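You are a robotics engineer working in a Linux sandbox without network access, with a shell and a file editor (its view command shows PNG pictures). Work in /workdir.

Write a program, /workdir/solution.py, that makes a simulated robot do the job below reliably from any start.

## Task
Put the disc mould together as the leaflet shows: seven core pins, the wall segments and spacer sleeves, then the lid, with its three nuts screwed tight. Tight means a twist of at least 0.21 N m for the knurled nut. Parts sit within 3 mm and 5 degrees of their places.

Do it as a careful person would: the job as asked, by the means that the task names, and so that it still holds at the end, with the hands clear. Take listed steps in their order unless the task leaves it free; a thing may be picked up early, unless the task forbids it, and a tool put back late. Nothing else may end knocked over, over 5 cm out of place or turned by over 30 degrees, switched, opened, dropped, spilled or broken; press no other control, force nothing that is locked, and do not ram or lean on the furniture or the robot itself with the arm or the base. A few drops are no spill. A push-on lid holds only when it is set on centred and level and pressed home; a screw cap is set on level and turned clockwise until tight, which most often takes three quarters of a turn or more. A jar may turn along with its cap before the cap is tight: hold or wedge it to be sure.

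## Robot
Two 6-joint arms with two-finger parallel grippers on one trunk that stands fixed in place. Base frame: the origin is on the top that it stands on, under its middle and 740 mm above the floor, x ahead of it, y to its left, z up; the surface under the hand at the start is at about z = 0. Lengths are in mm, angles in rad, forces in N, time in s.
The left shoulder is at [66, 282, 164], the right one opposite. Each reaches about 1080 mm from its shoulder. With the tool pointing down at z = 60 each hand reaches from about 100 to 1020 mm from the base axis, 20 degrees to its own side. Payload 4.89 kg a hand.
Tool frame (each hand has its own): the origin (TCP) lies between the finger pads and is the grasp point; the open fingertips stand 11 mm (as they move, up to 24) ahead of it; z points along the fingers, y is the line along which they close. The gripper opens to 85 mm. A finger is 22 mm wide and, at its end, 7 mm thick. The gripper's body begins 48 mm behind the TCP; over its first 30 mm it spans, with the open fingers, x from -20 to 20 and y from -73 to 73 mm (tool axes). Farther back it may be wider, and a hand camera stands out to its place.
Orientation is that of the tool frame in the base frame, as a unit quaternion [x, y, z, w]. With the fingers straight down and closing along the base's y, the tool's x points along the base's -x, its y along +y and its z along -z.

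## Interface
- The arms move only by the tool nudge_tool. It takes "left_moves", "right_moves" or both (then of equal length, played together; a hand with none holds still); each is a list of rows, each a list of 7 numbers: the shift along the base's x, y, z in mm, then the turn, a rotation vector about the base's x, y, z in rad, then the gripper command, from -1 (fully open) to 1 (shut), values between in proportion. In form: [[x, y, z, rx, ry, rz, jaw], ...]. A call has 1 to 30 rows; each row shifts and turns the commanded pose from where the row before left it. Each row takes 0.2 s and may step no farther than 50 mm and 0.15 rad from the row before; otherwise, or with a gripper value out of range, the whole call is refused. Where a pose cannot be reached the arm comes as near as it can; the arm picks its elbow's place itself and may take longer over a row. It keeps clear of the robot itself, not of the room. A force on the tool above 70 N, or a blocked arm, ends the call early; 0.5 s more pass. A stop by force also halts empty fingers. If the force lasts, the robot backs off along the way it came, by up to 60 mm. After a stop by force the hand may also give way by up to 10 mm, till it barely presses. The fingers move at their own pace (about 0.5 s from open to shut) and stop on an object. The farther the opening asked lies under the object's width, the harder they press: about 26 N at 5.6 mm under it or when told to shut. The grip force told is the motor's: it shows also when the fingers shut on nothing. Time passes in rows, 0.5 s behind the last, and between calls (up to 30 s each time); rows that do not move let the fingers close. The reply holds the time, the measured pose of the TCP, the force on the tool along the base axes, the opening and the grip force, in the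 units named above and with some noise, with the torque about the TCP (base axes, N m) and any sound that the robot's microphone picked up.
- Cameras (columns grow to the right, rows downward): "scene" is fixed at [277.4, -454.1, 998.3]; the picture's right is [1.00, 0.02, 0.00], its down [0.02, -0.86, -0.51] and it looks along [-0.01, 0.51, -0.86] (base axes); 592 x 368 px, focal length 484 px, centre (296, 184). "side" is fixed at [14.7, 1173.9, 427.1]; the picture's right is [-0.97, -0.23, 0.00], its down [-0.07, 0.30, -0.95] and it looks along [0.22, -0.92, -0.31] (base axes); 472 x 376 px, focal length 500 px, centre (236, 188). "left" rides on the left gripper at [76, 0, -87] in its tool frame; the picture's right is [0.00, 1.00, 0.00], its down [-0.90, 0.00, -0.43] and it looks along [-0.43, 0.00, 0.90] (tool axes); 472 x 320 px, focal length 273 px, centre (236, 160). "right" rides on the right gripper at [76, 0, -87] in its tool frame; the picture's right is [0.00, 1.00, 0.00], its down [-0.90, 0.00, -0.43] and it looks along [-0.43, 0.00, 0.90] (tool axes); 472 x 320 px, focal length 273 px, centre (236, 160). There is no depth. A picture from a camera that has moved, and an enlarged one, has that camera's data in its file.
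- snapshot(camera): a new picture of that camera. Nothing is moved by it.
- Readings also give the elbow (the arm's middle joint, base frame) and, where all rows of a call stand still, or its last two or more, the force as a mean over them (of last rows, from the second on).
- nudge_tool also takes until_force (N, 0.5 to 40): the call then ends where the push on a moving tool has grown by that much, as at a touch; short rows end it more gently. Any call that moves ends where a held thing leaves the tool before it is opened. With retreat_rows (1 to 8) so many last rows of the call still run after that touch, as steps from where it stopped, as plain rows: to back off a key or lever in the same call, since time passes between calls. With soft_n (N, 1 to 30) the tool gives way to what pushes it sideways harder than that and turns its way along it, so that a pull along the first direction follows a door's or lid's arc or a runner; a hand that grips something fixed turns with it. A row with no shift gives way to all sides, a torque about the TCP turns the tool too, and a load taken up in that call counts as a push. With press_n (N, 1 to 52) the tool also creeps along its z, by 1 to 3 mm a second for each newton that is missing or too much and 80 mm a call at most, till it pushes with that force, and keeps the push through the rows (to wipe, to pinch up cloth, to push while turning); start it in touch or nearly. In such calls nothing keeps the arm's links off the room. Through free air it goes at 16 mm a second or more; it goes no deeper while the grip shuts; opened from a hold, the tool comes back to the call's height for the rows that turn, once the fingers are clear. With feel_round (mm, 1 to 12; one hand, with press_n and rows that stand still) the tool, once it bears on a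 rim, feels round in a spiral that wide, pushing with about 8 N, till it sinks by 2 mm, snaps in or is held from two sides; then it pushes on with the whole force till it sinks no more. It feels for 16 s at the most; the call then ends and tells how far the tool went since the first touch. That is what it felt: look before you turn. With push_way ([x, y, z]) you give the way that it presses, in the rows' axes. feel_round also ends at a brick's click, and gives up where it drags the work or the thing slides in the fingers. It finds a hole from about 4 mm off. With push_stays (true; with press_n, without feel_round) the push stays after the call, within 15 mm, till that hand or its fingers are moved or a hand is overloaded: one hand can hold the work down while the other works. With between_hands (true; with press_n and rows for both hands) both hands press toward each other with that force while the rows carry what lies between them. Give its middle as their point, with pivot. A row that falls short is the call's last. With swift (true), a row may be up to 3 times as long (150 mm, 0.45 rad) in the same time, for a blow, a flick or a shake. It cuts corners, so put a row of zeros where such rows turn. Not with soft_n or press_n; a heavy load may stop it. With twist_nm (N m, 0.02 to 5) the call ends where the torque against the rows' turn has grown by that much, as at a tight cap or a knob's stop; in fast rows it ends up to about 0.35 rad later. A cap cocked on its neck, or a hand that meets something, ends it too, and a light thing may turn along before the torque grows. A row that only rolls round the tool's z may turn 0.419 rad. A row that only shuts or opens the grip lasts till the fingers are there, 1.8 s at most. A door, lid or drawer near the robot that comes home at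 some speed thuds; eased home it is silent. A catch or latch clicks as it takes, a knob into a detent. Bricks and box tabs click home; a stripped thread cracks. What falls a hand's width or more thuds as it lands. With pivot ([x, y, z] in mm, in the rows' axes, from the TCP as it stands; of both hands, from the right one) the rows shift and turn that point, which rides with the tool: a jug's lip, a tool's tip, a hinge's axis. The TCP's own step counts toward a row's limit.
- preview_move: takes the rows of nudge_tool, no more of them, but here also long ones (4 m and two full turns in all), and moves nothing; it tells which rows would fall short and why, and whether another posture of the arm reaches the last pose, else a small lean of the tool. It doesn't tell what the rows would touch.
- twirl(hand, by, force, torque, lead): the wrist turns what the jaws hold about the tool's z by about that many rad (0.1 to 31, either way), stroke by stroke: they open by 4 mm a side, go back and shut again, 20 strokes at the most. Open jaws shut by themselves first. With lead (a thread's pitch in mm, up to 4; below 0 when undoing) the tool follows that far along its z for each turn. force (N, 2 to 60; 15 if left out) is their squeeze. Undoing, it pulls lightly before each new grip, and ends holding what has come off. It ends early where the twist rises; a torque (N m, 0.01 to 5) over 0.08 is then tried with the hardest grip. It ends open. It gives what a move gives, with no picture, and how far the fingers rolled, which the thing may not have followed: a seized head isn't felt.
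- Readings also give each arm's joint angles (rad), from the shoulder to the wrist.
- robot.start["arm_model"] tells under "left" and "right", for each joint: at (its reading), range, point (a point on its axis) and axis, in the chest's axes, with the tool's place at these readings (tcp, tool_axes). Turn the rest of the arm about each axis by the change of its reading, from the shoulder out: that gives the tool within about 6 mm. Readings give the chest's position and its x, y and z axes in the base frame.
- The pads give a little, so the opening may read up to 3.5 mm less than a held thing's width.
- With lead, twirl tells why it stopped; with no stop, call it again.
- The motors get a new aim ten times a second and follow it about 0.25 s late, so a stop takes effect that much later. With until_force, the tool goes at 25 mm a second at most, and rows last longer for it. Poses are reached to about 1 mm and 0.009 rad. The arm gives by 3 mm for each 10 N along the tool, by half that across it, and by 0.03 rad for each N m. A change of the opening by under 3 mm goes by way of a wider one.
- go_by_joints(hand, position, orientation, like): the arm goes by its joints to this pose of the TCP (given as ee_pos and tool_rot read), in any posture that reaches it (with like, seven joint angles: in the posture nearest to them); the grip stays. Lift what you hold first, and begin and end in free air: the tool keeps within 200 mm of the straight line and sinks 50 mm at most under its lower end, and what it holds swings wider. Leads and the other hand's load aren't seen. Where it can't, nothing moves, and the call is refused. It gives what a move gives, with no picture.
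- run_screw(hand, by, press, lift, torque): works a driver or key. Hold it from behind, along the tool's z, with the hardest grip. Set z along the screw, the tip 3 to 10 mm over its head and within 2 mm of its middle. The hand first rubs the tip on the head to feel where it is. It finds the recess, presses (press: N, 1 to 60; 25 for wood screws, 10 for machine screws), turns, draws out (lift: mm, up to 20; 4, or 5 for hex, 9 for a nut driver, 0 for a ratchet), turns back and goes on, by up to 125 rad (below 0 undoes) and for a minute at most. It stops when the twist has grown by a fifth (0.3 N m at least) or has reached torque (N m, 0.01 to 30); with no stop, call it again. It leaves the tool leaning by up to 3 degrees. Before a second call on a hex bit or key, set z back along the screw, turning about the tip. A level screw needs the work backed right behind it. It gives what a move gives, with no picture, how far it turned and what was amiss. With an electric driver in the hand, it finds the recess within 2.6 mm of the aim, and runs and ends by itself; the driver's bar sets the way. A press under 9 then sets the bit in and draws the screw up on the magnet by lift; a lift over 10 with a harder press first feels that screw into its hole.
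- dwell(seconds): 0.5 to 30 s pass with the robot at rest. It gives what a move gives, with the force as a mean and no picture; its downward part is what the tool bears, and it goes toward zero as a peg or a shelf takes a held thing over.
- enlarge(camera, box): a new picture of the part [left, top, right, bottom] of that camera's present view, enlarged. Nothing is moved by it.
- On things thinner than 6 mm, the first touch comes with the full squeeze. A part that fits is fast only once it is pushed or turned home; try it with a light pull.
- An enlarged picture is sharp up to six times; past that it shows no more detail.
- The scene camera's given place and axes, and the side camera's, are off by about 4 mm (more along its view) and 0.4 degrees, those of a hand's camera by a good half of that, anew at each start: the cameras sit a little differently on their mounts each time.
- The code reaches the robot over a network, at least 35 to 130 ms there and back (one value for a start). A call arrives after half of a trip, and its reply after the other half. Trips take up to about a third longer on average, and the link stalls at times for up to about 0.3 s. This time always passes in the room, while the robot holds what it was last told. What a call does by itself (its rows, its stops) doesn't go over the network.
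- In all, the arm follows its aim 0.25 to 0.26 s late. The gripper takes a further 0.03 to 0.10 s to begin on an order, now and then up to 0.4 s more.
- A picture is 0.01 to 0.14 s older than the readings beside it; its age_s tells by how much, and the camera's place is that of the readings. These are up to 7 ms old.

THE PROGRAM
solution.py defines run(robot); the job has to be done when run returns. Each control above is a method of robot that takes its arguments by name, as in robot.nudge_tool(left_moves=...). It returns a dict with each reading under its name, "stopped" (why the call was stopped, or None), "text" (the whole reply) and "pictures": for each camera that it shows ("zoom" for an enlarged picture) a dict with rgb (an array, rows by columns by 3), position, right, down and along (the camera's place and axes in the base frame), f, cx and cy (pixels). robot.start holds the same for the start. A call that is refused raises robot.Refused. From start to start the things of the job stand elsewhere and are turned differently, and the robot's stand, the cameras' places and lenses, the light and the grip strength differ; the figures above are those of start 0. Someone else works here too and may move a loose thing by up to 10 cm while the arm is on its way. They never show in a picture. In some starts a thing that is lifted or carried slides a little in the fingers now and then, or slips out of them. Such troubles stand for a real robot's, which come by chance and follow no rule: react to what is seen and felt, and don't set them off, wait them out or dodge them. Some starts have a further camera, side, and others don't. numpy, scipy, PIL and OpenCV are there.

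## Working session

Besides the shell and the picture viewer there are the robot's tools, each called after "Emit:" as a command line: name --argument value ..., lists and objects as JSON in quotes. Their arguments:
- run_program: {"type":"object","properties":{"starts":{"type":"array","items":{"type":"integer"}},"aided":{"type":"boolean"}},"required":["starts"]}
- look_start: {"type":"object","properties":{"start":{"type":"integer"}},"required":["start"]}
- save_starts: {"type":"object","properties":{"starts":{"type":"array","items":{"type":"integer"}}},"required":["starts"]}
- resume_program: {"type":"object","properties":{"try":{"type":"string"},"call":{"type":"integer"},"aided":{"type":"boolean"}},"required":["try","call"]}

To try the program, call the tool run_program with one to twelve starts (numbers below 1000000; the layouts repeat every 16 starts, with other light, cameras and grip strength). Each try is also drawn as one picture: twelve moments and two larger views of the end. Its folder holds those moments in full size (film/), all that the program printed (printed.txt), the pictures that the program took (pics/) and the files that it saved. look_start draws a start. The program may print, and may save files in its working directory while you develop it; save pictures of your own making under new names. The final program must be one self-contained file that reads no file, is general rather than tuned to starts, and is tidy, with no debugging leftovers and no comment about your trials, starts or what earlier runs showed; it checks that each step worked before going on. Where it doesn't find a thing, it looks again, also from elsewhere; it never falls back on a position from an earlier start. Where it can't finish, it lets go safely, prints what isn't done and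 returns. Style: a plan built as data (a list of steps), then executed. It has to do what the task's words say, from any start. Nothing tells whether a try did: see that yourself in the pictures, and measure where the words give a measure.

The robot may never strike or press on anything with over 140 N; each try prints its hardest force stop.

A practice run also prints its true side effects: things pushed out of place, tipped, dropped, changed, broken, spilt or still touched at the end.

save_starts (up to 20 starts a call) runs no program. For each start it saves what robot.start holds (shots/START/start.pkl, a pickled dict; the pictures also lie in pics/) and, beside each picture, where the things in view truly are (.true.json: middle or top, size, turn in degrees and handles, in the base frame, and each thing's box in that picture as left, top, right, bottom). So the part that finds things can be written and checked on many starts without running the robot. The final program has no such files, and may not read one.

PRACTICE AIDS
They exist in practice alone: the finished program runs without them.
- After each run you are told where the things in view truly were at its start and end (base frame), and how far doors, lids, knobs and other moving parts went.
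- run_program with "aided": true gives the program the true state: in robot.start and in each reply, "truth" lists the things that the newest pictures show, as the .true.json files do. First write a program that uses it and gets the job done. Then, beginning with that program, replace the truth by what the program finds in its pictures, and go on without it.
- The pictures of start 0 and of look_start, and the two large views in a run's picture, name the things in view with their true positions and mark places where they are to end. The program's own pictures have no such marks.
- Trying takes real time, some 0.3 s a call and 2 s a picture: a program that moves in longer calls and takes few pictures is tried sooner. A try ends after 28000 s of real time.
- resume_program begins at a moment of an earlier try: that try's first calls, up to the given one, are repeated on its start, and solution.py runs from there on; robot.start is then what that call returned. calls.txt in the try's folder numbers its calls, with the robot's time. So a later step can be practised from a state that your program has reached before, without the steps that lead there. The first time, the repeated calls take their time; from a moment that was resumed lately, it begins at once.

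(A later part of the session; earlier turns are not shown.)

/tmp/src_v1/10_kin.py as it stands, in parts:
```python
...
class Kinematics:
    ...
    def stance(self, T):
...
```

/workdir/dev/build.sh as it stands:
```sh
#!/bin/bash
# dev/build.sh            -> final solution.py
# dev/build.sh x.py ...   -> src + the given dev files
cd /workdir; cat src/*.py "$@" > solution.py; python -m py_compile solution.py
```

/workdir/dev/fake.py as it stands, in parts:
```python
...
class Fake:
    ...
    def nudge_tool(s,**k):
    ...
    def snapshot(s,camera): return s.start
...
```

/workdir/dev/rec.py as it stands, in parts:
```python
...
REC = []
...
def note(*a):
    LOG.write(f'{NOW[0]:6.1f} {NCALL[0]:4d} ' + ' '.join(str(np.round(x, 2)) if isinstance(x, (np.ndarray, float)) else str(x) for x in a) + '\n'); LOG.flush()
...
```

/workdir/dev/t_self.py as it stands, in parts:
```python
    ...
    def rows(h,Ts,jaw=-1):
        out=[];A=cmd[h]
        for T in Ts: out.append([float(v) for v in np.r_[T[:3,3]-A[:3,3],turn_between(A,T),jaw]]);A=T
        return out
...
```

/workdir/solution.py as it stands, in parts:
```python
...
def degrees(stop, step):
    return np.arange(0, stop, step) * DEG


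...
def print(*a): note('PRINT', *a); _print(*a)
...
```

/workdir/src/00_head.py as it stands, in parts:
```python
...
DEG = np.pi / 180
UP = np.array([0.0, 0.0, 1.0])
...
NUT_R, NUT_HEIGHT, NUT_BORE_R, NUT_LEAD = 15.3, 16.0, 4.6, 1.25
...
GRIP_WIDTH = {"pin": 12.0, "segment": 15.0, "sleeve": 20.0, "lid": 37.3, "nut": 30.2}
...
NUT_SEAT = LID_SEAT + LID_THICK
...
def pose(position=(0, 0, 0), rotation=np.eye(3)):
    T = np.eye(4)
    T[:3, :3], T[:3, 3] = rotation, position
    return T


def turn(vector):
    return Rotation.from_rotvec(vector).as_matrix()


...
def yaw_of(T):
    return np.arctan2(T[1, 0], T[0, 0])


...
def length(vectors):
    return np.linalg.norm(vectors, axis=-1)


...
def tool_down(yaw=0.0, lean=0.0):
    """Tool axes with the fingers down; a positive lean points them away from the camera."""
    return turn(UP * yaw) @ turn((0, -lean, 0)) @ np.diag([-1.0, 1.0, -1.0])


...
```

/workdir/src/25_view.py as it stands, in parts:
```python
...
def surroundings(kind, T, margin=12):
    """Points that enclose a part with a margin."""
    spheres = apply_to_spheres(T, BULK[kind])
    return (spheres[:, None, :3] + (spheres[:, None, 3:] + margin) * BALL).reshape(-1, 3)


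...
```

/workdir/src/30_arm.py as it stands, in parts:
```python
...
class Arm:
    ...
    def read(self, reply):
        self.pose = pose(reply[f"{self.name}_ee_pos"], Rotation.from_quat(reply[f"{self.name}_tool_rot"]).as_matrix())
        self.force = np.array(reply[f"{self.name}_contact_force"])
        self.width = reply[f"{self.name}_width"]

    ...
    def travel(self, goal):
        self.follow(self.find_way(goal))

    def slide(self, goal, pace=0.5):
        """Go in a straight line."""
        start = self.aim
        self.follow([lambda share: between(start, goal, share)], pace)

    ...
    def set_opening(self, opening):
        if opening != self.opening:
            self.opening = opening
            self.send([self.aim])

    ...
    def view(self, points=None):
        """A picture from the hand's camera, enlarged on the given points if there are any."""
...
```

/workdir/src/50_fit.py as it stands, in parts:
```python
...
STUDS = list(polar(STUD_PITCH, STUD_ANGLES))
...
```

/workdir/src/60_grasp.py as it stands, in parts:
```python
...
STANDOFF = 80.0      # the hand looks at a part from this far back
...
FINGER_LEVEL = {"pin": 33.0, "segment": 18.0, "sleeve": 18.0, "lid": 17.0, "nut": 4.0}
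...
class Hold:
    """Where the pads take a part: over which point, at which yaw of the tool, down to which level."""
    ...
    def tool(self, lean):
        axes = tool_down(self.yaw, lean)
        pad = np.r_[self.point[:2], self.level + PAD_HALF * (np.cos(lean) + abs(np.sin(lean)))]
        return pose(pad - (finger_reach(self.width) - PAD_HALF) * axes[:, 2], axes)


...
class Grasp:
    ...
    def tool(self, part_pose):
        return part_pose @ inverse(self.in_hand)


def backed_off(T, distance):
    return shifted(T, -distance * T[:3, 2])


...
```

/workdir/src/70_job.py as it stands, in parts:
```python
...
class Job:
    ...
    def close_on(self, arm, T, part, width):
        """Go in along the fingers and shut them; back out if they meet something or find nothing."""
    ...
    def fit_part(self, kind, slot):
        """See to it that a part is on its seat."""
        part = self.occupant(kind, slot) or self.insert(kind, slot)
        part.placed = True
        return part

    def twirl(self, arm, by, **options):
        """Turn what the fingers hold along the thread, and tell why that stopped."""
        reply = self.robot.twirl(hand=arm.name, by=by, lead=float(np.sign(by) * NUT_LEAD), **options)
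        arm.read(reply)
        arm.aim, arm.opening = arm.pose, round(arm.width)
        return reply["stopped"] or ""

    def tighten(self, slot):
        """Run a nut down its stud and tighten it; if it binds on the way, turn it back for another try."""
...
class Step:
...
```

```bash
cd /workdir && cat > dev/t_nut.py <<'E'


# ---- dev: squeeze and holding twist of the nuts
FORCE = [None]
def _twirl(self, arm, by, **options):
    if FORCE[0]: options['force'] = FORCE[0]
    reply = self.robot.twirl(hand=arm.name, by=by, lead=float(np.sign(by) * NUT_LEAD), **options)
    note('TEXT', reply['text'][:330].replace('\n', ' | '))
    arm.read(reply)
    arm.aim, arm.opening = arm.pose, round(arm.width)
    return reply["stopped"] or ""
Job.twirl = _twirl
def nut_yaw(arm, nut):
    arm.view(surroundings('nut', nut.pose))
    t = min((t for t in REC[-1]['truth'] if t['name'] == 'knurled nut'), key=lambda t: length(np.array(t['centre']) - nut.middle), default=None)
    return t and (t['centre'], t['yaw'])
def tighten_with(job, slot, force):
    FORCE[0] = force; note('FORCE', force)
    nut = job.fit_part('nut', slot)
    job.tighten(slot)
    arm = job.active
    note('YAW before', nut_yaw(arm, nut))
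    seat = job.mould_poses[arm] @ pose(STUDS[slot] + UP * NUT_SEAT)
    bearing = arm.kinematics.stance(pose(seat[:3, 3], tool_down()))[0]
    hold = Hold(seat[:3, 3], bearing, NUT_SEAT + FINGER_LEVEL["nut"] + 1, GRIP_WIDTH["nut"])
    T = hold.tool(0); arm.opening = 39
    arm.travel(backed_off(T, STANDOFF)); arm.view()
    job.close_on(arm, T, nut, hold.width)
    for i in range(10):
        goal = arm.aim @ pose(rotation=turn(UP * 0.004 * (1 + i // 3)))
        r = job.robot.nudge_tool(**arm.rows([goal, goal, goal])); arm.read(r); arm.aim = goal
        note('TWIST', i, r[arm.name + '_wrist_torque'], r[arm.name + '_finger_force'], r[arm.name + '_contact_force'], round(yaw_of(arm.pose) / DEG, 2))
        if abs(r[arm.name + '_wrist_torque'][2]) > 0.25: break
    arm.set_opening(39); arm.slide(backed_off(arm.aim, STANDOFF))
    note('YAW after', nut_yaw(arm, nut))
PLAN = PLAN[:2] + [Step(f'fit {k}', Job.fit_part, (k, s)) for k, s in (('sleeve', 0), ('sleeve', 1), ('sleeve', 2), ('lid', 0))] + [
    Step(f'nut {s}', tighten_with, (s, f), 2) for s, f in ((1, 60), (2, 25))]
E
dev/build.sh dev/rec.py dev/t_nut.py && echo ok
```

```text
ok
```

Emit:
run_program --starts '[32,34,44,33]' --aided true

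```text
start 32: the program ran to its end; ended at 1129 s after 251 calls; force stops 0; side effects: none; picture: runs/016_start32/film.png
truly, at the start (base frame, mm): core pin middle [255.0, 14.0, 32.0], turned 90.0 degrees; core pin middle [255.0, -24.0, 32.0], turned 90.0 degrees; core pin middle [255.0, -62.0, 32.0], turned 90.0 degrees; core pin middle [255.0, -100.0, 32.0], turned 90.0 degrees; core pin middle [255.0, -138.0, 32.0], turned 90.0 degrees; core pin middle [255.0, -176.0, 32.0], turned 90.0 degrees; core pin middle [255.0, -214.0, 32.0], turned 90.0 degrees; wall segment middle [380.0, -49.0, 18.0], turned 139.0 degrees; spacer sleeve middle [193.0, -12.0, 18.0], turned 31.0 degrees; wall segment middle [108.0, -125.0, 18.0], turned 63.0 degrees; spacer sleeve middle [401.0, -186.0, 18.0], turned -110.0 degrees; wall segment middle [555.0, -137.0, 18.0], turned 136.0 degrees; spacer sleeve middle [519.0, 103.0, 18.0], turned -46.0 degrees; mould lid middle [409.0, 453.0, 19.0], turned 92.0 degrees; knurled nut middle [233.0, 99.0, 8.0], turned 102.0 degrees; knurled nut middle [214.0, 301.0, 8.0], turned -180.0 degrees
truly, at the end (base frame, mm): core pin middle [255.0, 14.0, 32.0], turned 90.0 degrees; core pin middle [255.0, -24.0, 32.0], turned 90.0 degrees; core pin middle [255.0, -62.0, 32.0], turned 90.0 degrees; core pin middle [255.0, -100.0, 32.0], turned 90.0 degrees; core pin middle [255.0, -138.0, 32.0], turned 90.0 degrees; core pin middle [255.0, -176.0, 32.0], turned 90.0 degrees; core pin middle [255.0, -214.0, 32.0], turned 90.0 degrees; wall segment middle [380.0, -49.0, 18.0], turned 139.0 degrees; spacer sleeve middle [323.0, 298.0, 32.0], turned 44.0 degrees; wall segment middle [108.0, -125.0, 18.0], turned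 63.0 degrees; spacer sleeve middle [324.0, 103.0, 32.0], turned -67.0 degrees; wall segment middle [555.0, -137.0, 18.0], turned 136.0 degrees; spacer sleeve middle [494.0, 200.0, 32.0], turned -46.0 degrees; mould lid middle [370.0, 216.0, 69.0], turned 30.0 degrees; knurled nut middle [233.0, 99.0, 8.0], turned 102.0 degrees; knurled nut middle [323.0, 298.0, 64.0], turned 124.0 degrees
fit sleeve: a sleeve slipped out of the right hand
nut 1: the nut is not tight on the lid
nut 1: the nut is not tight on the lid
Not done: nut 1, nut 2

start 34: the program ran to its end; ended at 894 s after 302 calls; force stops 0; side effects: none; picture: runs/016_start34/film.png
truly, at the start (base frame, mm): core pin middle [255.0, -86.0, 32.0], turned 90.0 degrees; core pin middle [255.0, -124.0, 32.0], turned 90.0 degrees; core pin middle [255.0, -162.0, 32.0], turned 90.0 degrees; core pin middle [255.0, -200.0, 32.0], turned 90.0 degrees; core pin middle [255.0, -238.0, 32.0], turned 90.0 degrees; core pin middle [255.0, -276.0, 32.0], turned 90.0 degrees; core pin middle [255.0, -314.0, 32.0], turned 90.0 degrees; wall segment middle [121.0, -109.0, 18.0], turned 56.0 degrees; spacer sleeve middle [237.0, -403.0, 18.0], turned 46.0 degrees; wall segment middle [382.0, -390.0, 18.0], turned -11.0 degrees; spacer sleeve middle [644.0, -287.0, 18.0], turned 143.0 degrees; wall segment middle [366.0, -205.0, 18.0], turned -60.0 degrees; spacer sleeve middle [310.0, -55.0, 18.0], turned 33.0 degrees; mould lid middle [460.0, 481.0, 19.0], turned 51.0 degrees; knurled nut middle [195.0, 39.0, 8.0], turned -68.0 degrees; knurled nut middle [385.0, 291.0, 8.0], turned -72.0 degrees
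truly, at the end (base frame, mm): core pin middle [255.0, -86.0, 32.0], turned 90.0 degrees; core pin middle [255.0, -124.0, 32.0], turned 90.0 degrees; core pin middle [255.0, -162.0, 32.0], turned 90.0 degrees; core pin middle [255.0, -200.0, 32.0], turned 90.0 degrees; core pin middle [255.0, -238.0, 32.0], turned 90.0 degrees; core pin middle [255.0, -276.0, 32.0], turned 90.0 degrees; core pin middle [255.0, -314.0, 32.0], turned 90.0 degrees; wall segment middle [121.0, -109.0, 18.0], turned 56.0 degrees; spacer sleeve middle [324.0, 3.0, 32.0], turned 66.0 degrees; wall segment middle [382.0, -390.0, 18.0], turned -11.0 degrees; spacer sleeve middle [323.0, 198.0, 32.0], turned -156.0 degrees; wall segment middle [366.0, -205.0, 18.0], turned -60.0 degrees; spacer sleeve middle [493.0, 100.0, 32.0], turned 22.0 degrees; mould lid middle [370.0, 117.0, 69.0], turned 30.0 degrees; knurled nut middle [323.0, 2.0, 64.0], turned -108.0 degrees; knurled nut middle [323.0, 198.0, 64.0], turned -125.0 degrees
nut 2: a nut was not between the fingers
The mould is together and its nuts are tight.

start 44: the program ran to its end; ended at 979 s after 275 calls; force stops 0; side effects: none; picture: runs/016_start44/film.png
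truly, at the start (base frame, mm): core pin middle [255.0, -36.0, 32.0], turned 90.0 degrees; core pin middle [255.0, -74.0, 32.0], turned 90.0 degrees; core pin middle [255.0, -112.0, 32.0], turned 90.0 degrees; core pin middle [255.0, -150.0, 32.0], turned 90.0 degrees; core pin middle [255.0, -188.0, 32.0], turned 90.0 degrees; core pin middle [255.0, -226.0, 32.0], turned 90.0 degrees; core pin middle [255.0, -264.0, 32.0], turned 90.0 degrees; wall segment middle [290.0, 11.0, 18.0], turned -2.0 degrees; spacer sleeve middle [570.0, -138.0, 18.0], turned 77.0 degrees; wall segment middle [347.0, -131.0, 18.0], turned -90.0 degrees; spacer sleeve middle [456.0, -53.0, 18.0], turned -54.0 degrees; wall segment middle [385.0, -411.0, 18.0], turned 60.0 degrees; spacer sleeve middle [516.0, -258.0, 18.0], turned 26.0 degrees; mould lid middle [450.0, 533.0, 19.0], turned -20.0 degrees; knurled nut middle [236.0, 270.0, 8.0], turned -47.0 degrees; knurled nut middle [183.0, 176.0, 8.0], turned 160.0 degrees
truly, at the end (base frame, mm): core pin middle [255.0, -36.0, 32.0], turned 90.0 degrees; core pin middle [255.0, -74.0, 32.0], turned 90.0 degrees; core pin middle [255.0, -112.0, 32.0], turned 90.0 degrees; core pin middle [255.0, -150.0, 32.0], turned 90.0 degrees; core pin middle [255.0, -188.0, 32.0], turned 90.0 degrees; core pin middle [255.0, -226.0, 32.0], turned 90.0 degrees; core pin middle [255.0, -264.0, 32.0], turned 90.0 degrees; wall segment middle [290.0, 11.0, 18.0], turned -2.0 degrees; spacer sleeve middle [324.0, 248.0, 32.0], turned 127.0 degrees; wall segment middle [347.0, -131.0, 18.0], turned -90.0 degrees; spacer sleeve middle [494.0, 150.0, 32.0], turned -39.0 degrees; wall segment middle [385.0, -411.0, 18.0], turned 60.0 degrees;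 spacer sleeve middle [323.0, 53.0, 32.0], turned 98.0 degrees; mould lid middle [398.0, 150.0, 69.0], turned -90.0 degrees; knurled nut middle [323.0, 248.0, 64.0], turned -84.0 degrees; knurled nut middle [323.0, 52.0, 64.0], turned 103.0 degrees
The mould is together and its nuts are tight.

start 33: the program ran to its end; ended at 802 s after 296 calls; force stops 0; side effects: none; picture: runs/016_start33/film.png
truly, at the start (base frame, mm): core pin middle [205.0, -236.0, 32.0], turned 90.0 degrees; core pin middle [205.0, -274.0, 32.0], turned 90.0 degrees; core pin middle [205.0, -312.0, 32.0], turned 90.0 degrees; core pin middle [205.0, -388.0, 32.0], turned 90.0 degrees; core pin middle [205.0, -464.0, 32.0], turned 90.0 degrees; wall segment middle [-10.0, -184.0, 18.0], turned -60.0 degrees; spacer sleeve middle [263.0, -220.0, 18.0], turned -7.0 degrees; wall segment middle [371.0, -349.0, 18.0], turned 138.0 degrees; spacer sleeve middle [289.0, -523.0, 18.0], turned -176.0 degrees; wall segment middle [557.0, -386.0, 18.0], turned -42.0 degrees; spacer sleeve middle [265.0, -277.0, 18.0], turned -128.0 degrees; mould lid middle [380.0, 172.0, 19.0], turned 87.0 degrees; knurled nut middle [111.0, -65.0, 8.0], turned -23.0 degrees; knurled nut middle [72.0, 141.0, 8.0], turned 75.0 degrees; knurled nut middle [180.0, 161.0, 8.0], turned 39.0 degrees; leaflet middle [622.0, -26.0, 133.0], turned -91.0 degrees
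truly, at the end (base frame, mm): core pin middle [205.0, -236.0, 32.0], turned 90.0 degrees; core pin middle [205.0, -274.0, 32.0], turned 90.0 degrees; core pin middle [205.0, -312.0, 32.0], turned 90.0 degrees; core pin middle [205.0, -388.0, 32.0], turned 90.0 degrees; wall segment middle [-10.0, -184.0, 18.0], turned -60.0 degrees; spacer sleeve middle [443.0, -49.0, 32.0], turned 8.0 degrees; wall segment middle [371.0, -349.0, 18.0], turned 138.0 degrees; spacer sleeve middle [274.0, -147.0, 32.0], turned -68.0 degrees; wall segment middle [557.0, -386.0, 18.0], turned -42.0 degrees; spacer sleeve middle [273.0, 49.0, 32.0], turned -82.0 degrees; mould lid middle [321.0, -33.0, 69.0], turned 30.0 degrees; knurled nut middle [274.0, -148.0, 64.0], turned -89.0 degrees; knurled nut middle [72.0, 141.0, 8.0], turned 75.0 degrees; knurled nut middle [273.0, 48.0, 64.0], turned -15.0 degrees
nut 2: a nut was not between the fingers
The mould is together and its nuts are tight.
```

```bash
cd /workdir; for s in 32 34 44 33; do echo "-- $s"; grep -E "twirl [0-9]|FORCE|TWIST|YAW|STOP" runs/016_start$s/log.txt | cut -c1-130; done; grep TEXT runs/016_start32/log.txt | sed -n '2,4p'; grep TEXT runs/016_start33/log.txt | sed -n '3p'
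```

```text
-- 32
 211.3  109 STOP nudge_tool stopped in row 7 (right hand): the held thing left the tool; the commanded pose is now the measured on
 362.3  193 FORCE 60
 410.0  216 STOP nudge_tool stopped in row 2 (right hand): it sank and bears again, or is held from two sides; the commanded pose 
 487.7  227 twirl 18.33 7 [323.2 297.6  89.7] [0.03, -0.03, 0.01]
 552.1  228 twirl 15.71 6 [323.4 297.8  87.8] [0.01, -0.01, 0.04]
 623.4  229 twirl 15.71 6 [323.4 298.3  86.6] [0.01, 0.01, 0.0]
 696.8  230 twirl 12.69 6 [323.3 298.1  85.9] [-0.01, 0.0, 0.05]
 756.8  231 twirl 13.44 5 [323.5 298.4  85. ] [-0.01, 0.04, -0.02]
 758.6  233 FORCE 60
 850.2  241 twirl 14.89 8 [323.7 297.7  83.2] [-0.04, 0.03, -0.01]
 910.1  242 twirl 11.87 6 [323.4 297.9  80.6] [-0.01, 0.02, 0.04]
 989.9  243 twirl 10.12 8 [323.  298.5  79.5] [-0.02, -0.02, -0.04]
1051.5  244 twirl 10.0 7 [323.3 297.8  79.6] [-0.02, 0.0, 0.01]
1112.6  245 twirl 10.96 7 [323.4 297.8  79.8] [-0.02, 0.02, 0.01]
-- 34
 311.7  162 FORCE 60
 413.2  190 twirl 18.33 7 [323.2 197.9  88.6] [0.03, -0.01, 0.01]
 479.7  191 twirl 15.71 6 [324.2 198.2  84.8] [0.02, 0.01, -0.02]
 558.1  192 twirl 10.35 9 [323.7 198.   83. ] [0.03, -0.02, -0.03]
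 558.1  192 STOP twirl the twist at the wrist rose to the torque asked for
 560.0  195 YAW before ([323.0, 198.0, 64.0], -125.0)
 569.6  203 TWIST 0 [0.06, 0.02, -0.02] 22.3 [0.8, 4.9, 2.3] 162.39
 570.9  204 TWIST 1 [0.2, -0.02, -0.13] 23.0 [1.0, 2.5, 0.2] 162.39
 572.1  205 TWIST 2 [0.04, -0.06, -0.08] 22.8 [1.0, 5.1, 2.3] 161.81
 573.3  206 TWIST 3 [0.22, -0.08, -0.05] 22.6 [0.4, 5.1, 2.9] 161.47
 574.5  207 TWIST 4 [0.31, -0.07, 0.0] 22.5 [2.0, 4.8, 2.4] 161.11
 575.7  208 TWIST 5 [0.25, 0.01, 0.11] 22.8 [1.0, 4.4, 2.9] 160.66
 577.0  209 TWIST 6 [0.15, -0.09, 0.12] 23.0 [1.2, 4.8, 4.2] 160.19
 578.2  210 TWIST 7 [0.23, -0.04, 0.21] 22.8 [0.7, 5.0, 4.0] 159.49
 579.4  211 TWIST 8 [-0.04, -0.04, 0.24] 22.9 [1.6, 5.6, -0.3] 158.91
 580.6  212 TWIST 9 [0.26, -0.11, 0.14] 22.3 [-1.5, 3.8, 1.0] 158.21
 583.4  215 YAW after ([323.0, 198.0, 64.0], -125.0)
 583.4  215 FORCE 25
 640.4  246 FORCE 25
 761.1  274 twirl 18.33 7 [323.5   1.7  88.8] [0.03, -0.01, 0.0]
 822.5  275 twirl 15.71 6 [322.8   2.1  85.4] [-0.02, -0.02, -0.03]
 857.4  276 twirl 4.07 4 [323.8   1.9  84.8] [-0.01, -0.01, 0.03]
 857.4  276 STOP twirl the twist at the wrist rose to the torque asked for
 859.2  279 YAW before ([323.0, 2.0, 64.0], -108.0)
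 868.5  287 TWIST 0 [-0.01, -0.08, -0.05] 22.6 [-1.3, -2.5, 0.8] 138.06
 869.8  288 TWIST 1 [0.08, -0.13, 0.14] 22.4 [-1.2, -1.6, 1.1] 137.91
 871.0  289 TWIST 2 [0.1, -0.16, 0.07] 22.9 [-0.9, -1.1, 0.7] 137.69
 873.0  290 TWIST 3 [0.05, -0.09, 0.15] 22.7 [1.0, 0.1, -3.3] 137.29
 874.2  291 TWIST 4 [0.01, 0.01, 0.24] 22.6 [-0.5, -0.5, -4.2] 137.08
 875.4  292 TWIST 5 [-0.02, 0.04, 0.17] 22.8 [-0.7, -0.2, -3.9] 136.31
 876.6  293 TWIST 6 [0.01, 0.01, 0.15] 22.9 [-0.2, -1.1, -3.8] 135.59
 877.8  294 TWIST 7 [-0.01, -0.04, 0.22] 22.1 [0.6, -0.3, -4.2] 134.97
 879.0  295 TWIST 8 [0.02, -0.06, 0.2] 22.8 [-0.5, 0.4, -3.6] 134.46
 880.3  296 TWIST 9 [0.0, -0.01, 0.24] 22.7 [0.2, -0.4, -1.1] 133.33
 883.9  299 YAW after ([323.0, 2.0, 64.0], -108.0)
-- 44
 290.1  159 FORCE 60
 412.8  192 twirl 18.33 7 [323.8 247.7  91.8] [0.01, 0.0, -0.01]
 478.7  193 twirl 15.71 6 [323.8 248.1  89.6] [0.01, 0.02, 0.02]
 547.2  194 twirl 9.23 7 [323.5 248.4  89.4] [0.0, -0.01, -0.01]
 604.5  195 twirl 8.15 7 [323.9 248.2  89.8] [-0.01, 0.01, 0.01]
 604.5  195 STOP twirl the twist at the wrist rose to the torque asked for
 606.3  198 YAW before ([323.0, 248.0, 64.0], -84.0)
 619.4  206 TWIST 0 [-0.09, -0.1, -0.05] 20.9 [2.1, -0.9, 0.6] -122.26
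 620.6  207 TWIST 1 [-0.03, -0.1, 0.04] 20.9 [0.1, 0.0, -0.4] -122.77
 621.8  208 TWIST 2 [-0.04, 0.03, -0.03] 21.1 [1.0, -0.5, -0.1] -122.77
 623.8  209 TWIST 3 [-0.06, -0.16, 0.01] 20.6 [1.4, -0.6, 1.3] -123.38
 625.0  210 TWIST 4 [-0.02, -0.03, 0.06] 21.1 [-0.2, 0.3, -3.3] -123.79
 626.2  211 TWIST 5 [0.02, 0.01, -0.02] 21.1 [0.1, 0.2, -2.6] -124.36
 627.4  212 TWIST 6 [0.04, -0.01, 0.05] 21.0 [0.2, -0.6, -2.5] -124.87
 628.6  213 TWIST 7 [0.06, 0.1, 0.04] 20.5 [-0.3, -0.2, -1.1] -125.59
 629.9  214 TWIST 8 [0.02, 0.11, -0.04] 20.8 [0.2, -0.5, -0.7] -126.25
 631.1  215 TWIST 9 [-0.01, -0.04, 0.15] 20.5 [0.1, -0.9, -3.3] -126.92
 634.7  218 YAW after ([323.0, 248.0, 64.0], -84.0)
 634.7  218 FORCE 25
 730.6  246 twirl 18.33 7 [323.8  52.   89.1] [-0.01, 0.0, 0.0]
 792.5  247 twirl 15.71 6 [323.3  51.9  85.3] [0.02, 0.01, 0.0]
 872.5  248 twirl 15.64 8 [323.3  51.7  84.8] [0.01, 0.0, -0.02]
 940.4  249 twirl 6.04 8 [323.2  52.3  83.8] [-0.02, -0.02, 0.02]
 940.4  249 STOP twirl the twist at the wrist rose to the torque asked for
 942.2  252 YAW before ([323.0, 52.0, 64.0], 103.0)
 953.5  260 TWIST 0 [-0.22, -0.13, 0.12] 20.7 [3.2, -6.2, 2.5] -133.23
 954.7  261 TWIST 1 [-0.04, 0.02, 0.02] 20.6 [1.9, -6.4, 3.0] -133.33
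 955.9  262 TWIST 2 [-0.11, -0.1, 0.2] 20.9 [3.2, -5.5, 0.0] -133.59
 957.1  263 TWIST 3 [-0.02, 0.03, 0.07] 20.7 [5.7, -6.1, 0.8] -133.99
 958.4  264 TWIST 4 [-0.11, 0.04, 0.06] 20.6 [3.0, -7.7, 2.9] -134.46
 959.5  265 TWIST 5 [-0.04, 0.07, 0.07] 21.1 [2.3, -6.4, 3.2] -134.82
 960.8  266 TWIST 6 [-0.15, 0.02, 0.09] 20.8 [-0.2, -10.0, 1.3] -135.7
 962.0  267 TWIST 7 [-0.12, 0.09, 0.04] 20.1 [-0.3, -6.0, 1.1] -136.42
 963.2  268 TWIST 8 [-0.23, -0.08, 0.08] 21.0 [3.2, -10.0, 0.6] -137.19
 964.4  269 TWIST 9 [-0.17, -0.1, 0.09] 20.4 [1.9, -6.7, 3.6] -137.91
 967.6  272 YAW after ([323.0, 52.0, 64.0], 103.0)
-- 33
 276.8  156 FORCE 60
 376.6  184 twirl 18.33 7 [273.2  48.2  88.7] [-0.01, 0.0, 0.03]
 442.7  185 twirl 15.71 6 [273.4  48.1  84.9] [-0.01, 0.05, -0.01]
 479.8  186 twirl 4.1 4 [273.4  48.4  84. ] [0.01, -0.01, 0.01]
 479.8  186 STOP twirl the twist at the wrist rose to the torque asked for
 481.6  189 YAW before ([273.0, 48.0, 64.0], -14.0)
 490.5  197 TWIST 0 [0.15, 0.18, -0.05] 25.8 [-2.6, 1.8, -0.3] -129.59
 491.6  198 TWIST 1 [0.01, -0.1, 0.15] 25.8 [0.1, 2.8, 0.3] -129.95
 492.9  199 TWIST 2 [0.17, 0.11, 0.17] 25.6 [0.5, 4.0, 0.6] -130.1
 494.0  200 TWIST 3 [0.06, -0.06, 0.19] 25.9 [1.1, 5.2, 0.0] -130.56
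 495.2  201 TWIST 4 [0.0, -0.1, 0.19] 25.8 [-0.7, 2.8, -0.1] -130.82
 496.3  202 TWIST 5 [0.16, 0.03, 0.13] 25.8 [0.4, 4.8, -2.6] -131.59
 497.5  203 TWIST 6 [0.07, 0.13, 0.13] 25.8 [0.1, 0.7, -2.3] -132.35
 498.7  204 TWIST 7 [-0.03, -0.06, 0.25] 25.6 [-0.3, 0.2, -2.0] -132.61
 499.8  205 TWIST 8 [0.1, 0.04, 0.15] 26.3 [-0.4, 3.8, -0.1] -133.48
 501.0  206 TWIST 9 [0.06, -0.02, 0.18] 25.7 [1.1, 4.0, -1.7] -134.35
 503.7  209 YAW after ([273.0, 48.0, 64.0], -15.0)
 503.7  209 FORCE 25
 557.8  240 FORCE 25
 672.4  268 twirl 18.33 7 [ 273.8 -147.4   87.9] [-0.02, 0.03, 0.02]
 734.3  269 twirl 15.71 6 [ 273.7 -147.8   83.9] [0.01, -0.01, -0.03]
 769.2  270 twirl 4.08 4 [ 273.4 -148.    83. ] [-0.02, -0.01, 0.0]
 769.2  270 STOP twirl the twist at the wrist rose to the torque asked for
 771.0  273 YAW before ([274.0, -148.0, 64.0], -89.0)
 779.9  281 TWIST 0 [-0.17, -0.1, 0.03] 26.0 [1.2, -2.7, -0.6] -151.04
 781.0  282 TWIST 1 [-0.09, -0.12, 0.14] 26.3 [4.2, -0.8, -0.2] -151.4
 782.3  283 TWIST 2 [-0.01, -0.12, 0.11] 25.2 [1.9, 4.5, -1.0] -151.51
 783.4  284 TWIST 3 [0.17, 0.03, -0.03] 25.7 [5.4, 2.5, -2.0] -151.87
 784.6  285 TWIST 4 [0.15, -0.06, 0.05] 25.4 [5.7, 3.5, -5.0] -152.34
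 785.8  286 TWIST 5 [0.12, -0.13, 0.08] 26.6 [5.3, 3.6, -5.0] -152.93
 786.9  287 TWIST 6 [0.01, -0.05, 0.04] 25.8 [5.7, -0.4, -3.0] -153.4
 788.1  288 TWIST 7 [0.13, 0.01, -0.05] 26.0 [3.0, -2.3, -1.7] -154.34
 789.3  289 TWIST 8 [-0.14, -0.15, 0.11] 26.1 [4.1, -0.6, 0.7] -154.82
 790.4  290 TWIST 9 [-0.11, -0.11, 0.12] 25.9 [3.4, -1.5, -0.5] -155.76
 793.2  293 YAW after ([274.0, -148.0, 64.0], -89.0)
 552.1  228 TEXT time: 552.1 | left_ee_pos: [-246.6, 711.0, 379.4] | left_tool_rot: [0.976, -0.218, 0.0, -0.001] | left_contact_force: [0.2, 0.5, 0.0] | left_mean force: [0.0, -0.12, -0.08] | left_wrist_torque: [0.01, 0.0, 0.0] | left_width: 46.6 | left_finger_force: 0.0 | left_joint angles: [-2.707, -0.211, 0.0, 1.674, 1.463, 1.569, -0.003] | left_elbow: [144.0,
 623.4  229 TEXT time: 623.4 | left_ee_pos: [-246.6, 711.0, 379.4] | left_tool_rot: [0.976, -0.218, 0.0, -0.001] | left_contact_force: [0.2, 0.2, 1.1] | left_mean force: [-0.12, 0.16, 0.13] | left_wrist_torque: [-0.02, 0.03, 0.04] | left_width: 46.6 | left_finger_force: 0.1 | left_joint angles: [-2.707, -0.211, 0.0, 1.674, 1.463, 1.569, -0.003] | left_elbow: [144
 696.8  230 TEXT time: 696.8 | left_ee_pos: [-246.6, 711.0, 379.4] | left_tool_rot: [0.976, -0.218, 0.0, -0.001] | left_contact_force: [0.2, 0.0, -0.5] | left_mean force: [-0.11, 0.16, -0.05] | left_wrist_torque: [-0.02, -0.02, -0.02] | left_width: 46.6 | left_finger_force: 0.0 | left_joint angles: [-2.707, -0.211, 0.0, 1.674, 1.463, 1.569, -0.003] | left_elbow: 
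 479.8  186 TEXT time: 479.8 | left_ee_pos: [-247.4, 711.2, 380.3] | left_tool_rot: [0.976, -0.219, -0.001, -0.001] | left_contact_force: [0.8, -0.2, -0.2] | left_mean force: [0.14, 0.01, -0.06] | left_wrist_torque: [0.02, 0.01, 0.0] | left_width: 85.2 | left_finger_force: 0.0 | left_joint angles: [-2.705, -0.209, 0.0, 1.672, 1.464, 1.569, -0.007] | left_elbow: [
```

```bash
cd /workdir
cat > dev/x_twist.py <<'E'
import numpy as np
from scipy.spatial.transform import Rotation as R
h = 'right'
def run(robot):
    np.set_printoptions(precision=2, suppress=True, linewidth=200)
    L = open('log.txt', 'w')
    def note(*a): print(*a, file=L, flush=True)
    p0 = np.array(robot.start[h + '_ee_pos'])
    def hyaw(r):
        M = R.from_quat(r[h + '_tool_rot']).as_matrix(); return round(float(np.degrees(np.arctan2(M[1, 0], M[0, 0]))), 1)
    def nut():
        r = robot.snapshot(camera=h)
        return min((t for t in r['truth'] if 'nut' in t['name']), key=lambda t: np.linalg.norm(np.array(t['centre']) - p0))
    def rows(angles, jaw, **k):
        return robot.nudge_tool(**{h + '_moves': [[0, 0, 0, 0, 0, -float(a), jaw] for a in angles]}, **k)
    note(nut()); note(robot.start['text'])
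    last = [robot.start]
    def stroke(step, n, thr):
        a = rows([0], 1); b = rows([step] * n, 1, twist_nm=thr)
        c = rows([0], -0.05)
        turned = (hyaw(a) - hyaw(b) + 180) % 360 - 180
        rows([-np.radians(turned) / 4] * 4, -0.05)
        t = nut()
        note(f"step {step} thr {thr}: turned {turned:.1f} stop {(b['stopped'] or '-')[:30]!r} tq0 {a[h + '_wrist_torque'][2]} tq {b[h + '_wrist_torque']} F {b[h + '_contact_force']} grip {b[h + '_finger_force']} w {b[h + '_width']} nut {t['yaw']} {t['centre']} {b.get('heard', '')}")
        return b['stopped']
    for _ in range(12):
        if stroke(0.06, 20, 0.1): break
    for thr in (0.1, 0.14, 0.18, 0.22, 0.26, 0.30, 0.34, 0.4):
        stroke(0.02, 20, thr)
    for thr in (0.22, 0.26, 0.30, 0.34, 0.4):
        stroke(0.2, 7, thr)
    for thr in (0.1, 0.14, 0.18, 0.22, 0.26, 0.30, 0.34):
        stroke(-0.02, 20, thr)
E
cp dev/x_twist.py solution.py
```

```text
(no output)
```

Emit:
resume_program --try "016_start32" --call 228 --aided true

```text
start 32: the program ran to its end; ended at 779 s after 151 calls; force stops 0; side effects: none; picture: runs/017_start32/film.png
truly, at the start (base frame, mm): core pin middle [255.0, 14.0, 32.0], turned 90.0 degrees; core pin middle [255.0, -24.0, 32.0], turned 90.0 degrees; core pin middle [255.0, -62.0, 32.0], turned 90.0 degrees; core pin middle [255.0, -100.0, 32.0], turned 90.0 degrees; core pin middle [255.0, -138.0, 32.0], turned 90.0 degrees; core pin middle [255.0, -176.0, 32.0], turned 90.0 degrees; core pin middle [255.0, -214.0, 32.0], turned 90.0 degrees; wall segment middle [380.0, -49.0, 18.0], turned 139.0 degrees; spacer sleeve middle [193.0, -12.0, 18.0], turned 31.0 degrees; wall segment middle [108.0, -125.0, 18.0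], turned 63.0 degrees; spacer sleeve middle [401.0, -186.0, 18.0], turned -110.0 degrees; wall segment middle [555.0, -137.0, 18.0], turned 136.0 degrees; spacer sleeve middle [519.0, 103.0, 18.0], turned -46.0 degrees; mould lid middle [409.0, 453.0, 19.0], turned 92.0 degrees; knurled nut middle [233.0, 99.0, 8.0], turned 102.0 degrees; knurled nut middle [214.0, 301.0, 8.0], turned -180.0 degrees
truly, at the end (base frame, mm): wall segment middle [380.0, -49.0, 18.0], turned 139.0 degrees; spacer sleeve middle [323.0, 299.0, 32.0], turned 44.0 degrees; wall segment middle [108.0, -125.0, 18.0], turned 63.0 degrees; spacer sleeve middle [323.0, 103.0, 32.0], turned -78.0 degrees; wall segment middle [555.0, -137.0, 18.0], turned 136.0 degrees; spacer sleeve middle [493.0, 200.0, 32.0], turned -46.0 degrees; mould lid middle [370.0, 215.0, 69.0], turned 30.0 degrees; knurled nut middle [233.0, 99.0, 8.0], turned 102.0 degrees; knurled nut middle [324.0, 298.0, 64.0], turned -150.0 degrees; knurled nut middle [358.0, 613.0, 8.0], turned 19.0 degrees; leaflet middle [659.0, 231.0, 133.0], turned -91.0 degrees
```

```bash
cd /workdir; cat runs/017_start32/log.txt | cut -c1-400
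```

```text
{'name': 'knurled nut', 'centre': [324.0, 298.0, 65.0], 'size': [31.0, 31.0, 16.0], 'yaw': 15.0, 'tilt': 0, 'foot_top_z': [57.0, 73.0]}
time: 549.9
left_ee_pos: [-246.3, 711.3, 379.9]
left_tool_rot: [0.977, -0.214, 0.0, -0.001]
left_contact_force: [-0.7, 0.6, -1.2]
left_mean force: [-0.02, -0.13, -0.09]
left_wrist_torque: [0.01, -0.02, 0.0]
left_width: 46.3
left_finger_force: 0.0
left_joint angles: [-2.705, -0.211, 0.0, 1.672, 1.461, 1.569, 0.003]
left_elbow: [143.7, 392.3, 579.9]
right_ee_pos: [323.3, 298.0, 83.8]
right_tool_rot: [0.71, 0.704, 0.003, 0.002]
right_contact_force: [0.4, 0.4, 0.0]
right_mean force: [0.02, -0.07, 0.09]
right_wrist_torque: [-0.01, -0.02, 0.01]
right_width: 45.2
right_finger_force: 0.0
right_joint angles: [1.045, 0.75, 0.0, 1.211, 1.965, 1.576, 2.623]
right_elbow: [201.0, -165.0, 473.7]
chest position: [-0.0, 0.1, 164.0]
chest axes: [[1.0, 0.0, 0.0], [0.0, 1.0, 0.0], [0.0, 0.0, 1.0]]
fingers rolled: 15.708
strokes: 6
step 0.06 thr 0.1: turned 25.2 stop '-' tq0 0.04 tq [0.03, -0.06, 0.01] F [-1.6, 2.7, -0.1] grip 19.6 w 29.6 nut -10.0 [324.0, 298.0, 65.0] 
step 0.06 thr 0.1: turned 25.0 stop '-' tq0 0.01 tq [0.03, 0.02, 0.03] F [-7.5, 5.2, 0.8] grip 19.3 w 29.8 nut -39.0 [324.0, 298.0, 65.0] 
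step 0.06 thr 0.1: turned 25.1 stop '-' tq0 0.04 tq [-0.03, 0.16, 0.01] F [-10.3, 3.3, 2.3] grip 19.7 w 29.5 nut -70.0 [324.0, 298.0, 64.0] 
step 0.06 thr 0.1: turned 25.2 stop '-' tq0 0.04 tq [0.13, 0.2, 0.01] F [-13.0, 6.7, 1.1] grip 20.1 w 29.4 nut -100.0 [324.0, 298.0, 64.0] 
step 0.06 thr 0.1: turned 25.0 stop '-' tq0 0.05 tq [0.04, 0.3, 0.04] F [-20.8, 5.1, 3.9] grip 19.8 w 29.5 nut -118.0 [324.0, 298.0, 64.0] 
step 0.06 thr 0.1: turned 25.2 stop '-' tq0 0.01 tq [0.0, 0.37, 0.1] F [-25.8, 2.3, 1.6] grip 19.4 w 30.4 nut -134.0 [324.0, 298.0, 64.0] 
step 0.06 thr 0.1: turned 25.0 stop '-' tq0 0.12 tq [0.01, 0.37, 0.13] F [-28.6, 2.4, 2.9] grip 19.7 w 29.5 nut -137.0 [324.0, 298.0, 64.0] 
step 0.06 thr 0.1: turned 25.0 stop '-' tq0 0.11 tq [0.09, 0.48, 0.17] F [-33.4, 6.2, 1.9] grip 20.3 w 29.5 nut -136.0 [324.0, 298.0, 64.0] 
step 0.06 thr 0.1: turned 25.1 stop '-' tq0 0.13 tq [0.14, 0.6, 0.18] F [-39.4, 9.0, 3.1] grip 20.6 w 30.1 nut -136.0 [324.0, 298.0, 64.0] 
step 0.06 thr 0.1: turned 25.0 stop 'stopped in row 10 (right hand)' tq0 0.2 tq [-0.02, -0.04, -0.06] F [-2.4, 0.0, 0.1] grip 19.8 w 30.4 nut -165.0 [324.0, 298.0, 64.0] 
step 0.02 thr 0.1: turned 22.8 stop '-' tq0 0.04 tq [-0.13, -0.2, 0.05] F [-4.2, -1.8, -1.0] grip 19.8 w 29.9 nut 172.0 [324.0, 298.0, 64.0] 
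step 0.02 thr 0.14: turned 22.4 stop '-' tq0 0.01 tq [-0.01, -0.09, 0.14] F [-3.2, -0.4, 0.4] grip 19.9 w 30.7 nut 149.0 [323.0, 298.0, 64.0] 
step 0.02 thr 0.18: turned 20.3 stop 'stopped in row 19 (right hand)' tq0 -0.04 tq [-0.01, -0.08, 0.01] F [-0.5, -0.5, 0.1] grip 18.4 w 29.6 nut 144.0 [323.0, 298.0, 64.0] 
step 0.02 thr 0.22: turned 22.6 stop '-' tq0 0.0 tq [-0.03, -0.18, 0.1] F [-1.3, 0.5, -0.9] grip 20.3 w 30.1 nut 142.0 [323.0, 298.0, 64.0] 
step 0.02 thr 0.26: turned 22.3 stop '-' tq0 -0.01 tq [0.02, -0.07, 0.19] F [0.4, -0.7, 2.8] grip 19.0 w 30.1 nut 141.0 [323.0, 298.0, 64.0] 
step 0.02 thr 0.3: turned 22.7 stop '-' tq0 0.03 tq [-0.01, -0.13, 0.18] F [-1.1, -0.7, 2.8] grip 18.5 w 29.9 nut 140.0 [323.0, 298.0, 64.0] 
step 0.02 thr 0.34: turned 22.7 stop '-' tq0 0.03 tq [-0.15, -0.12, 0.16] F [-2.7, -3.7, 0.2] grip 19.9 w 30.2 nut 140.0 [323.0, 298.0, 64.0] 
step 0.02 thr 0.4: turned 22.8 stop '-' tq0 0.04 tq [-0.09, -0.18, 0.18] F [-0.9, -1.4, 3.0] grip 19.1 w 29.9 nut 140.0 [323.0, 298.0, 64.0] 
step 0.2 thr 0.22: turned 23.0 stop '-' tq0 0.01 tq [-0.08, -0.18, 0.11] F [-2.5, -1.4, 2.3] grip 19.6 w 29.9 nut 139.0 [323.0, 298.0, 64.0] 
step 0.2 thr 0.26: turned 23.1 stop '-' tq0 -0.02 tq [-0.07, -0.13, 0.1] F [-1.8, 2.5, -0.9] grip 19.3 w 29.8 nut 139.0 [323.0, 298.0, 64.0] 
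step 0.2 thr 0.3: turned 22.9 stop '-' tq0 0.06 tq [0.01, -0.08, 0.17] F [-6.0, 2.3, 0.3] grip 19.3 w 29.9 nut 139.0 [323.0, 298.0, 64.0] 
step 0.2 thr 0.34: turned 22.8 stop '-' tq0 -0.01 tq [0.0, -0.01, 0.14] F [-6.6, 1.8, 2.6] grip 20.4 w 29.9 nut 139.0 [323.0, 298.0, 64.0] 
step 0.2 thr 0.4: turned 22.7 stop '-' tq0 0.01 tq [-0.04, -0.01, 0.16] F [-10.9, 2.8, 1.9] grip 18.7 w 29.9 nut 139.0 [323.0, 298.0, 64.0] 
step -0.02 thr 0.1: turned -8.5 stop 'stopped in row 9 (right hand):' tq0 0.04 tq [0.01, -0.08, 0.06] F [-0.7, -0.4, 1.2] grip 19.8 w 30.0 nut 139.0 [323.0, 298.0, 64.0] 
step -0.02 thr 0.14: turned -9.3 stop 'stopped in row 9 (right hand):' tq0 0.0 tq [0.0, -0.04, 0.06] F [0.0, 0.5, 0.8] grip 19.5 w 30.0 nut 139.0 [323.0, 298.0, 64.0] 
step -0.02 thr 0.18: turned -10.0 stop 'stopped in row 10 (right hand)' tq0 -0.02 tq [0.03, -0.05, 0.01] F [-1.3, 0.6, 0.0] grip 19.9 w 30.2 nut 139.0 [323.0, 298.0, 64.0] 
step -0.02 thr 0.22: turned -22.6 stop '-' tq0 0.03 tq [0.09, -0.2, -0.11] F [3.5, 4.9, -0.3] grip 19.6 w 29.8 nut 150.0 [323.0, 298.0, 64.0] 
step -0.02 thr 0.26: turned -22.8 stop '-' tq0 0.04 tq [0.04, -0.23, -0.08] F [5.3, 2.3, 0.3] grip 20.4 w 30.7 nut 174.0 [324.0, 298.0, 64.0] 
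step -0.02 thr 0.3: turned -22.4 stop '-' tq0 -0.01 tq [0.02, -0.21, -0.04] F [2.1, 1.1, 2.2] grip 20.3 w 30.1 nut -175.0 [324.0, 298.0, 64.0] 
step -0.02 thr 0.34: turned -22.9 stop '-' tq0 0.04 tq [0.07, -0.25, -0.05] F [3.6, 0.9, 0.6] grip 20.0 w 30.2 nut -150.0 [324.0, 298.0, 64.0] 
```

```bash
cd /workdir && cat > dev/x_lib.py <<'E'
import numpy as np
from scipy.spatial.transform import Rotation as R
h = 'right'
class X:
    def __init__(s, robot):
        np.set_printoptions(precision=2, suppress=True, linewidth=200)
        s.robot = robot; s.L = open('log.txt', 'w'); s.last = robot.start; s.p0 = s.pos()
    def note(s, *a): print(*a, file=s.L, flush=True)
    def pos(s): return np.array(s.last[h + '_ee_pos'])
    def q7(s): return s.last[h + '_joint angles'][6]
    def hyaw(s):
        M = R.from_quat(s.last[h + '_tool_rot']).as_matrix(); return float(np.degrees(np.arctan2(M[1, 0], M[0, 0])))
    def nut(s):
        r = s.robot.snapshot(camera=h)
        t = min((t for t in r['truth'] if 'nut' in t['name']), key=lambda t: np.linalg.norm(np.array(t['centre']) - s.p0))
        return t['yaw']
    def send(s, rows, **k):
        s.last = s.robot.nudge_tool(**{h + '_moves': [[float(x) for x in r] for r in rows]}, **k); return s.last
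    def roll(s, angles, jaw, **k): return s.send([[0, 0, 0, 0, 0, -a, jaw] for a in angles], **k)
    def to_q7(s, q, jaw=-0.05):
        d = q - s.q7(); n = int(abs(d) / 0.14) + 1; s.roll([0] + [d / n] * n, jaw)
    def to_pos(s, p, jaw=-0.05):
        d = np.array(p) - s.pos(); s.send([[*(d / 3), 0, 0, 0, jaw]] * 3)
    def state(s):
        b = s.last
        return f"stop {(b['stopped'] or '-')[:46]!r} tq {b[h + '_wrist_torque']} F {b[h + '_contact_force']} grip {b[h + '_finger_force']} w {b[h + '_width']} at {s.pos()} {b.get('heard', '')}"
    def stroke(s, step, n, thr, q=None, **k):
        s.to_q7(-np.sign(step) * 0.6 if q is None else q); s.roll([0], 1); a = s.hyaw()
        b = s.roll([step] * n, 1, **({'twist_nm': thr} if thr else {}), **k); st = s.state(); turned = (a - s.hyaw() + 180) % 360 - 180
        s.roll([0], -0.05)
        s.note(f"step {step} thr {thr}: turned {turned:.1f} nut {s.nut()}", st)
        return b['stopped']
    def twirl(s, **k):
        t0 = s.last['time']; s.last = s.robot.twirl(hand=h, **k)
        s.note('twirl', k, 'rolled', s.last['fingers rolled'], s.last.get('strokes'), f"{s.last['time'] - t0:.0f}s nut", s.nut(), s.state())
        return s.last['stopped']
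E
cat > dev/x2.py <<'E'
def run(robot):
    x = X(robot); x.note(x.nut(), x.state())
    x.twirl(by=8, torque=0.1, lead=1.25)
    for t in (0.15, 0.2, 0.23, 0.26, 0.29, 0.33):
        x.twirl(by=2.5, torque=t)
    for step, n in ((0.1, 12), (0.2, 8), (0.41, 6)):
        x.to_pos([323.5, 298, 84])
        x.stroke(step, n, 0.22, q=-1.2)
        x.stroke(step, n, None, q=-1.2)
    x.stroke(1.2, 3, None, q=-2.0, swift=True) if False else None
    for thr in (0.16, 0.19, 0.22, 0.25, 0.28):
        x.stroke(-0.02, 15, thr)
E
cat dev/x_lib.py dev/x2.py > solution.py
```

```text
(no output)
```

Emit:
resume_program --try "016_start32" --call 228 --aided true

```text
start 32: the program ran to its end; ended at 745 s after 73 calls; force stops 0; side effects: none; picture: runs/018_start32/film.png
truly, at the start (base frame, mm): core pin middle [255.0, 14.0, 32.0], turned 90.0 degrees; core pin middle [255.0, -24.0, 32.0], turned 90.0 degrees; core pin middle [255.0, -62.0, 32.0], turned 90.0 degrees; core pin middle [255.0, -100.0, 32.0], turned 90.0 degrees; core pin middle [255.0, -138.0, 32.0], turned 90.0 degrees; core pin middle [255.0, -176.0, 32.0], turned 90.0 degrees; core pin middle [255.0, -214.0, 32.0], turned 90.0 degrees; wall segment middle [380.0, -49.0, 18.0], turned 139.0 degrees; spacer sleeve middle [193.0, -12.0, 18.0], turned 31.0 degrees; wall segment middle [108.0, -125.0, 18.0], turned 63.0 degrees; spacer sleeve middle [401.0, -186.0, 18.0], turned -110.0 degrees; wall segment middle [555.0, -137.0, 18.0], turned 136.0 degrees; spacer sleeve middle [519.0, 103.0, 18.0], turned -46.0 degrees; mould lid middle [409.0, 453.0, 19.0], turned 92.0 degrees; knurled nut middle [233.0, 99.0, 8.0], turned 102.0 degrees; knurled nut middle [214.0,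 301.0, 8.0], turned -180.0 degrees
truly, at the end (base frame, mm): wall segment middle [380.0, -49.0, 18.0], turned 139.0 degrees; spacer sleeve middle [323.0, 299.0, 32.0], turned 44.0 degrees; wall segment middle [555.0, -137.0, 18.0], turned 136.0 degrees; spacer sleeve middle [493.0, 200.0, 32.0], turned -46.0 degrees; mould lid middle [370.0, 215.0, 69.0], turned 30.0 degrees; knurled nut middle [233.0, 99.0, 8.0], turned 102.0 degrees; knurled nut middle [324.0, 298.0, 64.0], turned 132.0 degrees; knurled nut middle [358.0, 613.0, 8.0], turned 19.0 degrees; leaflet middle [659.0, 231.0, 133.0], turned -91.0 degrees
```

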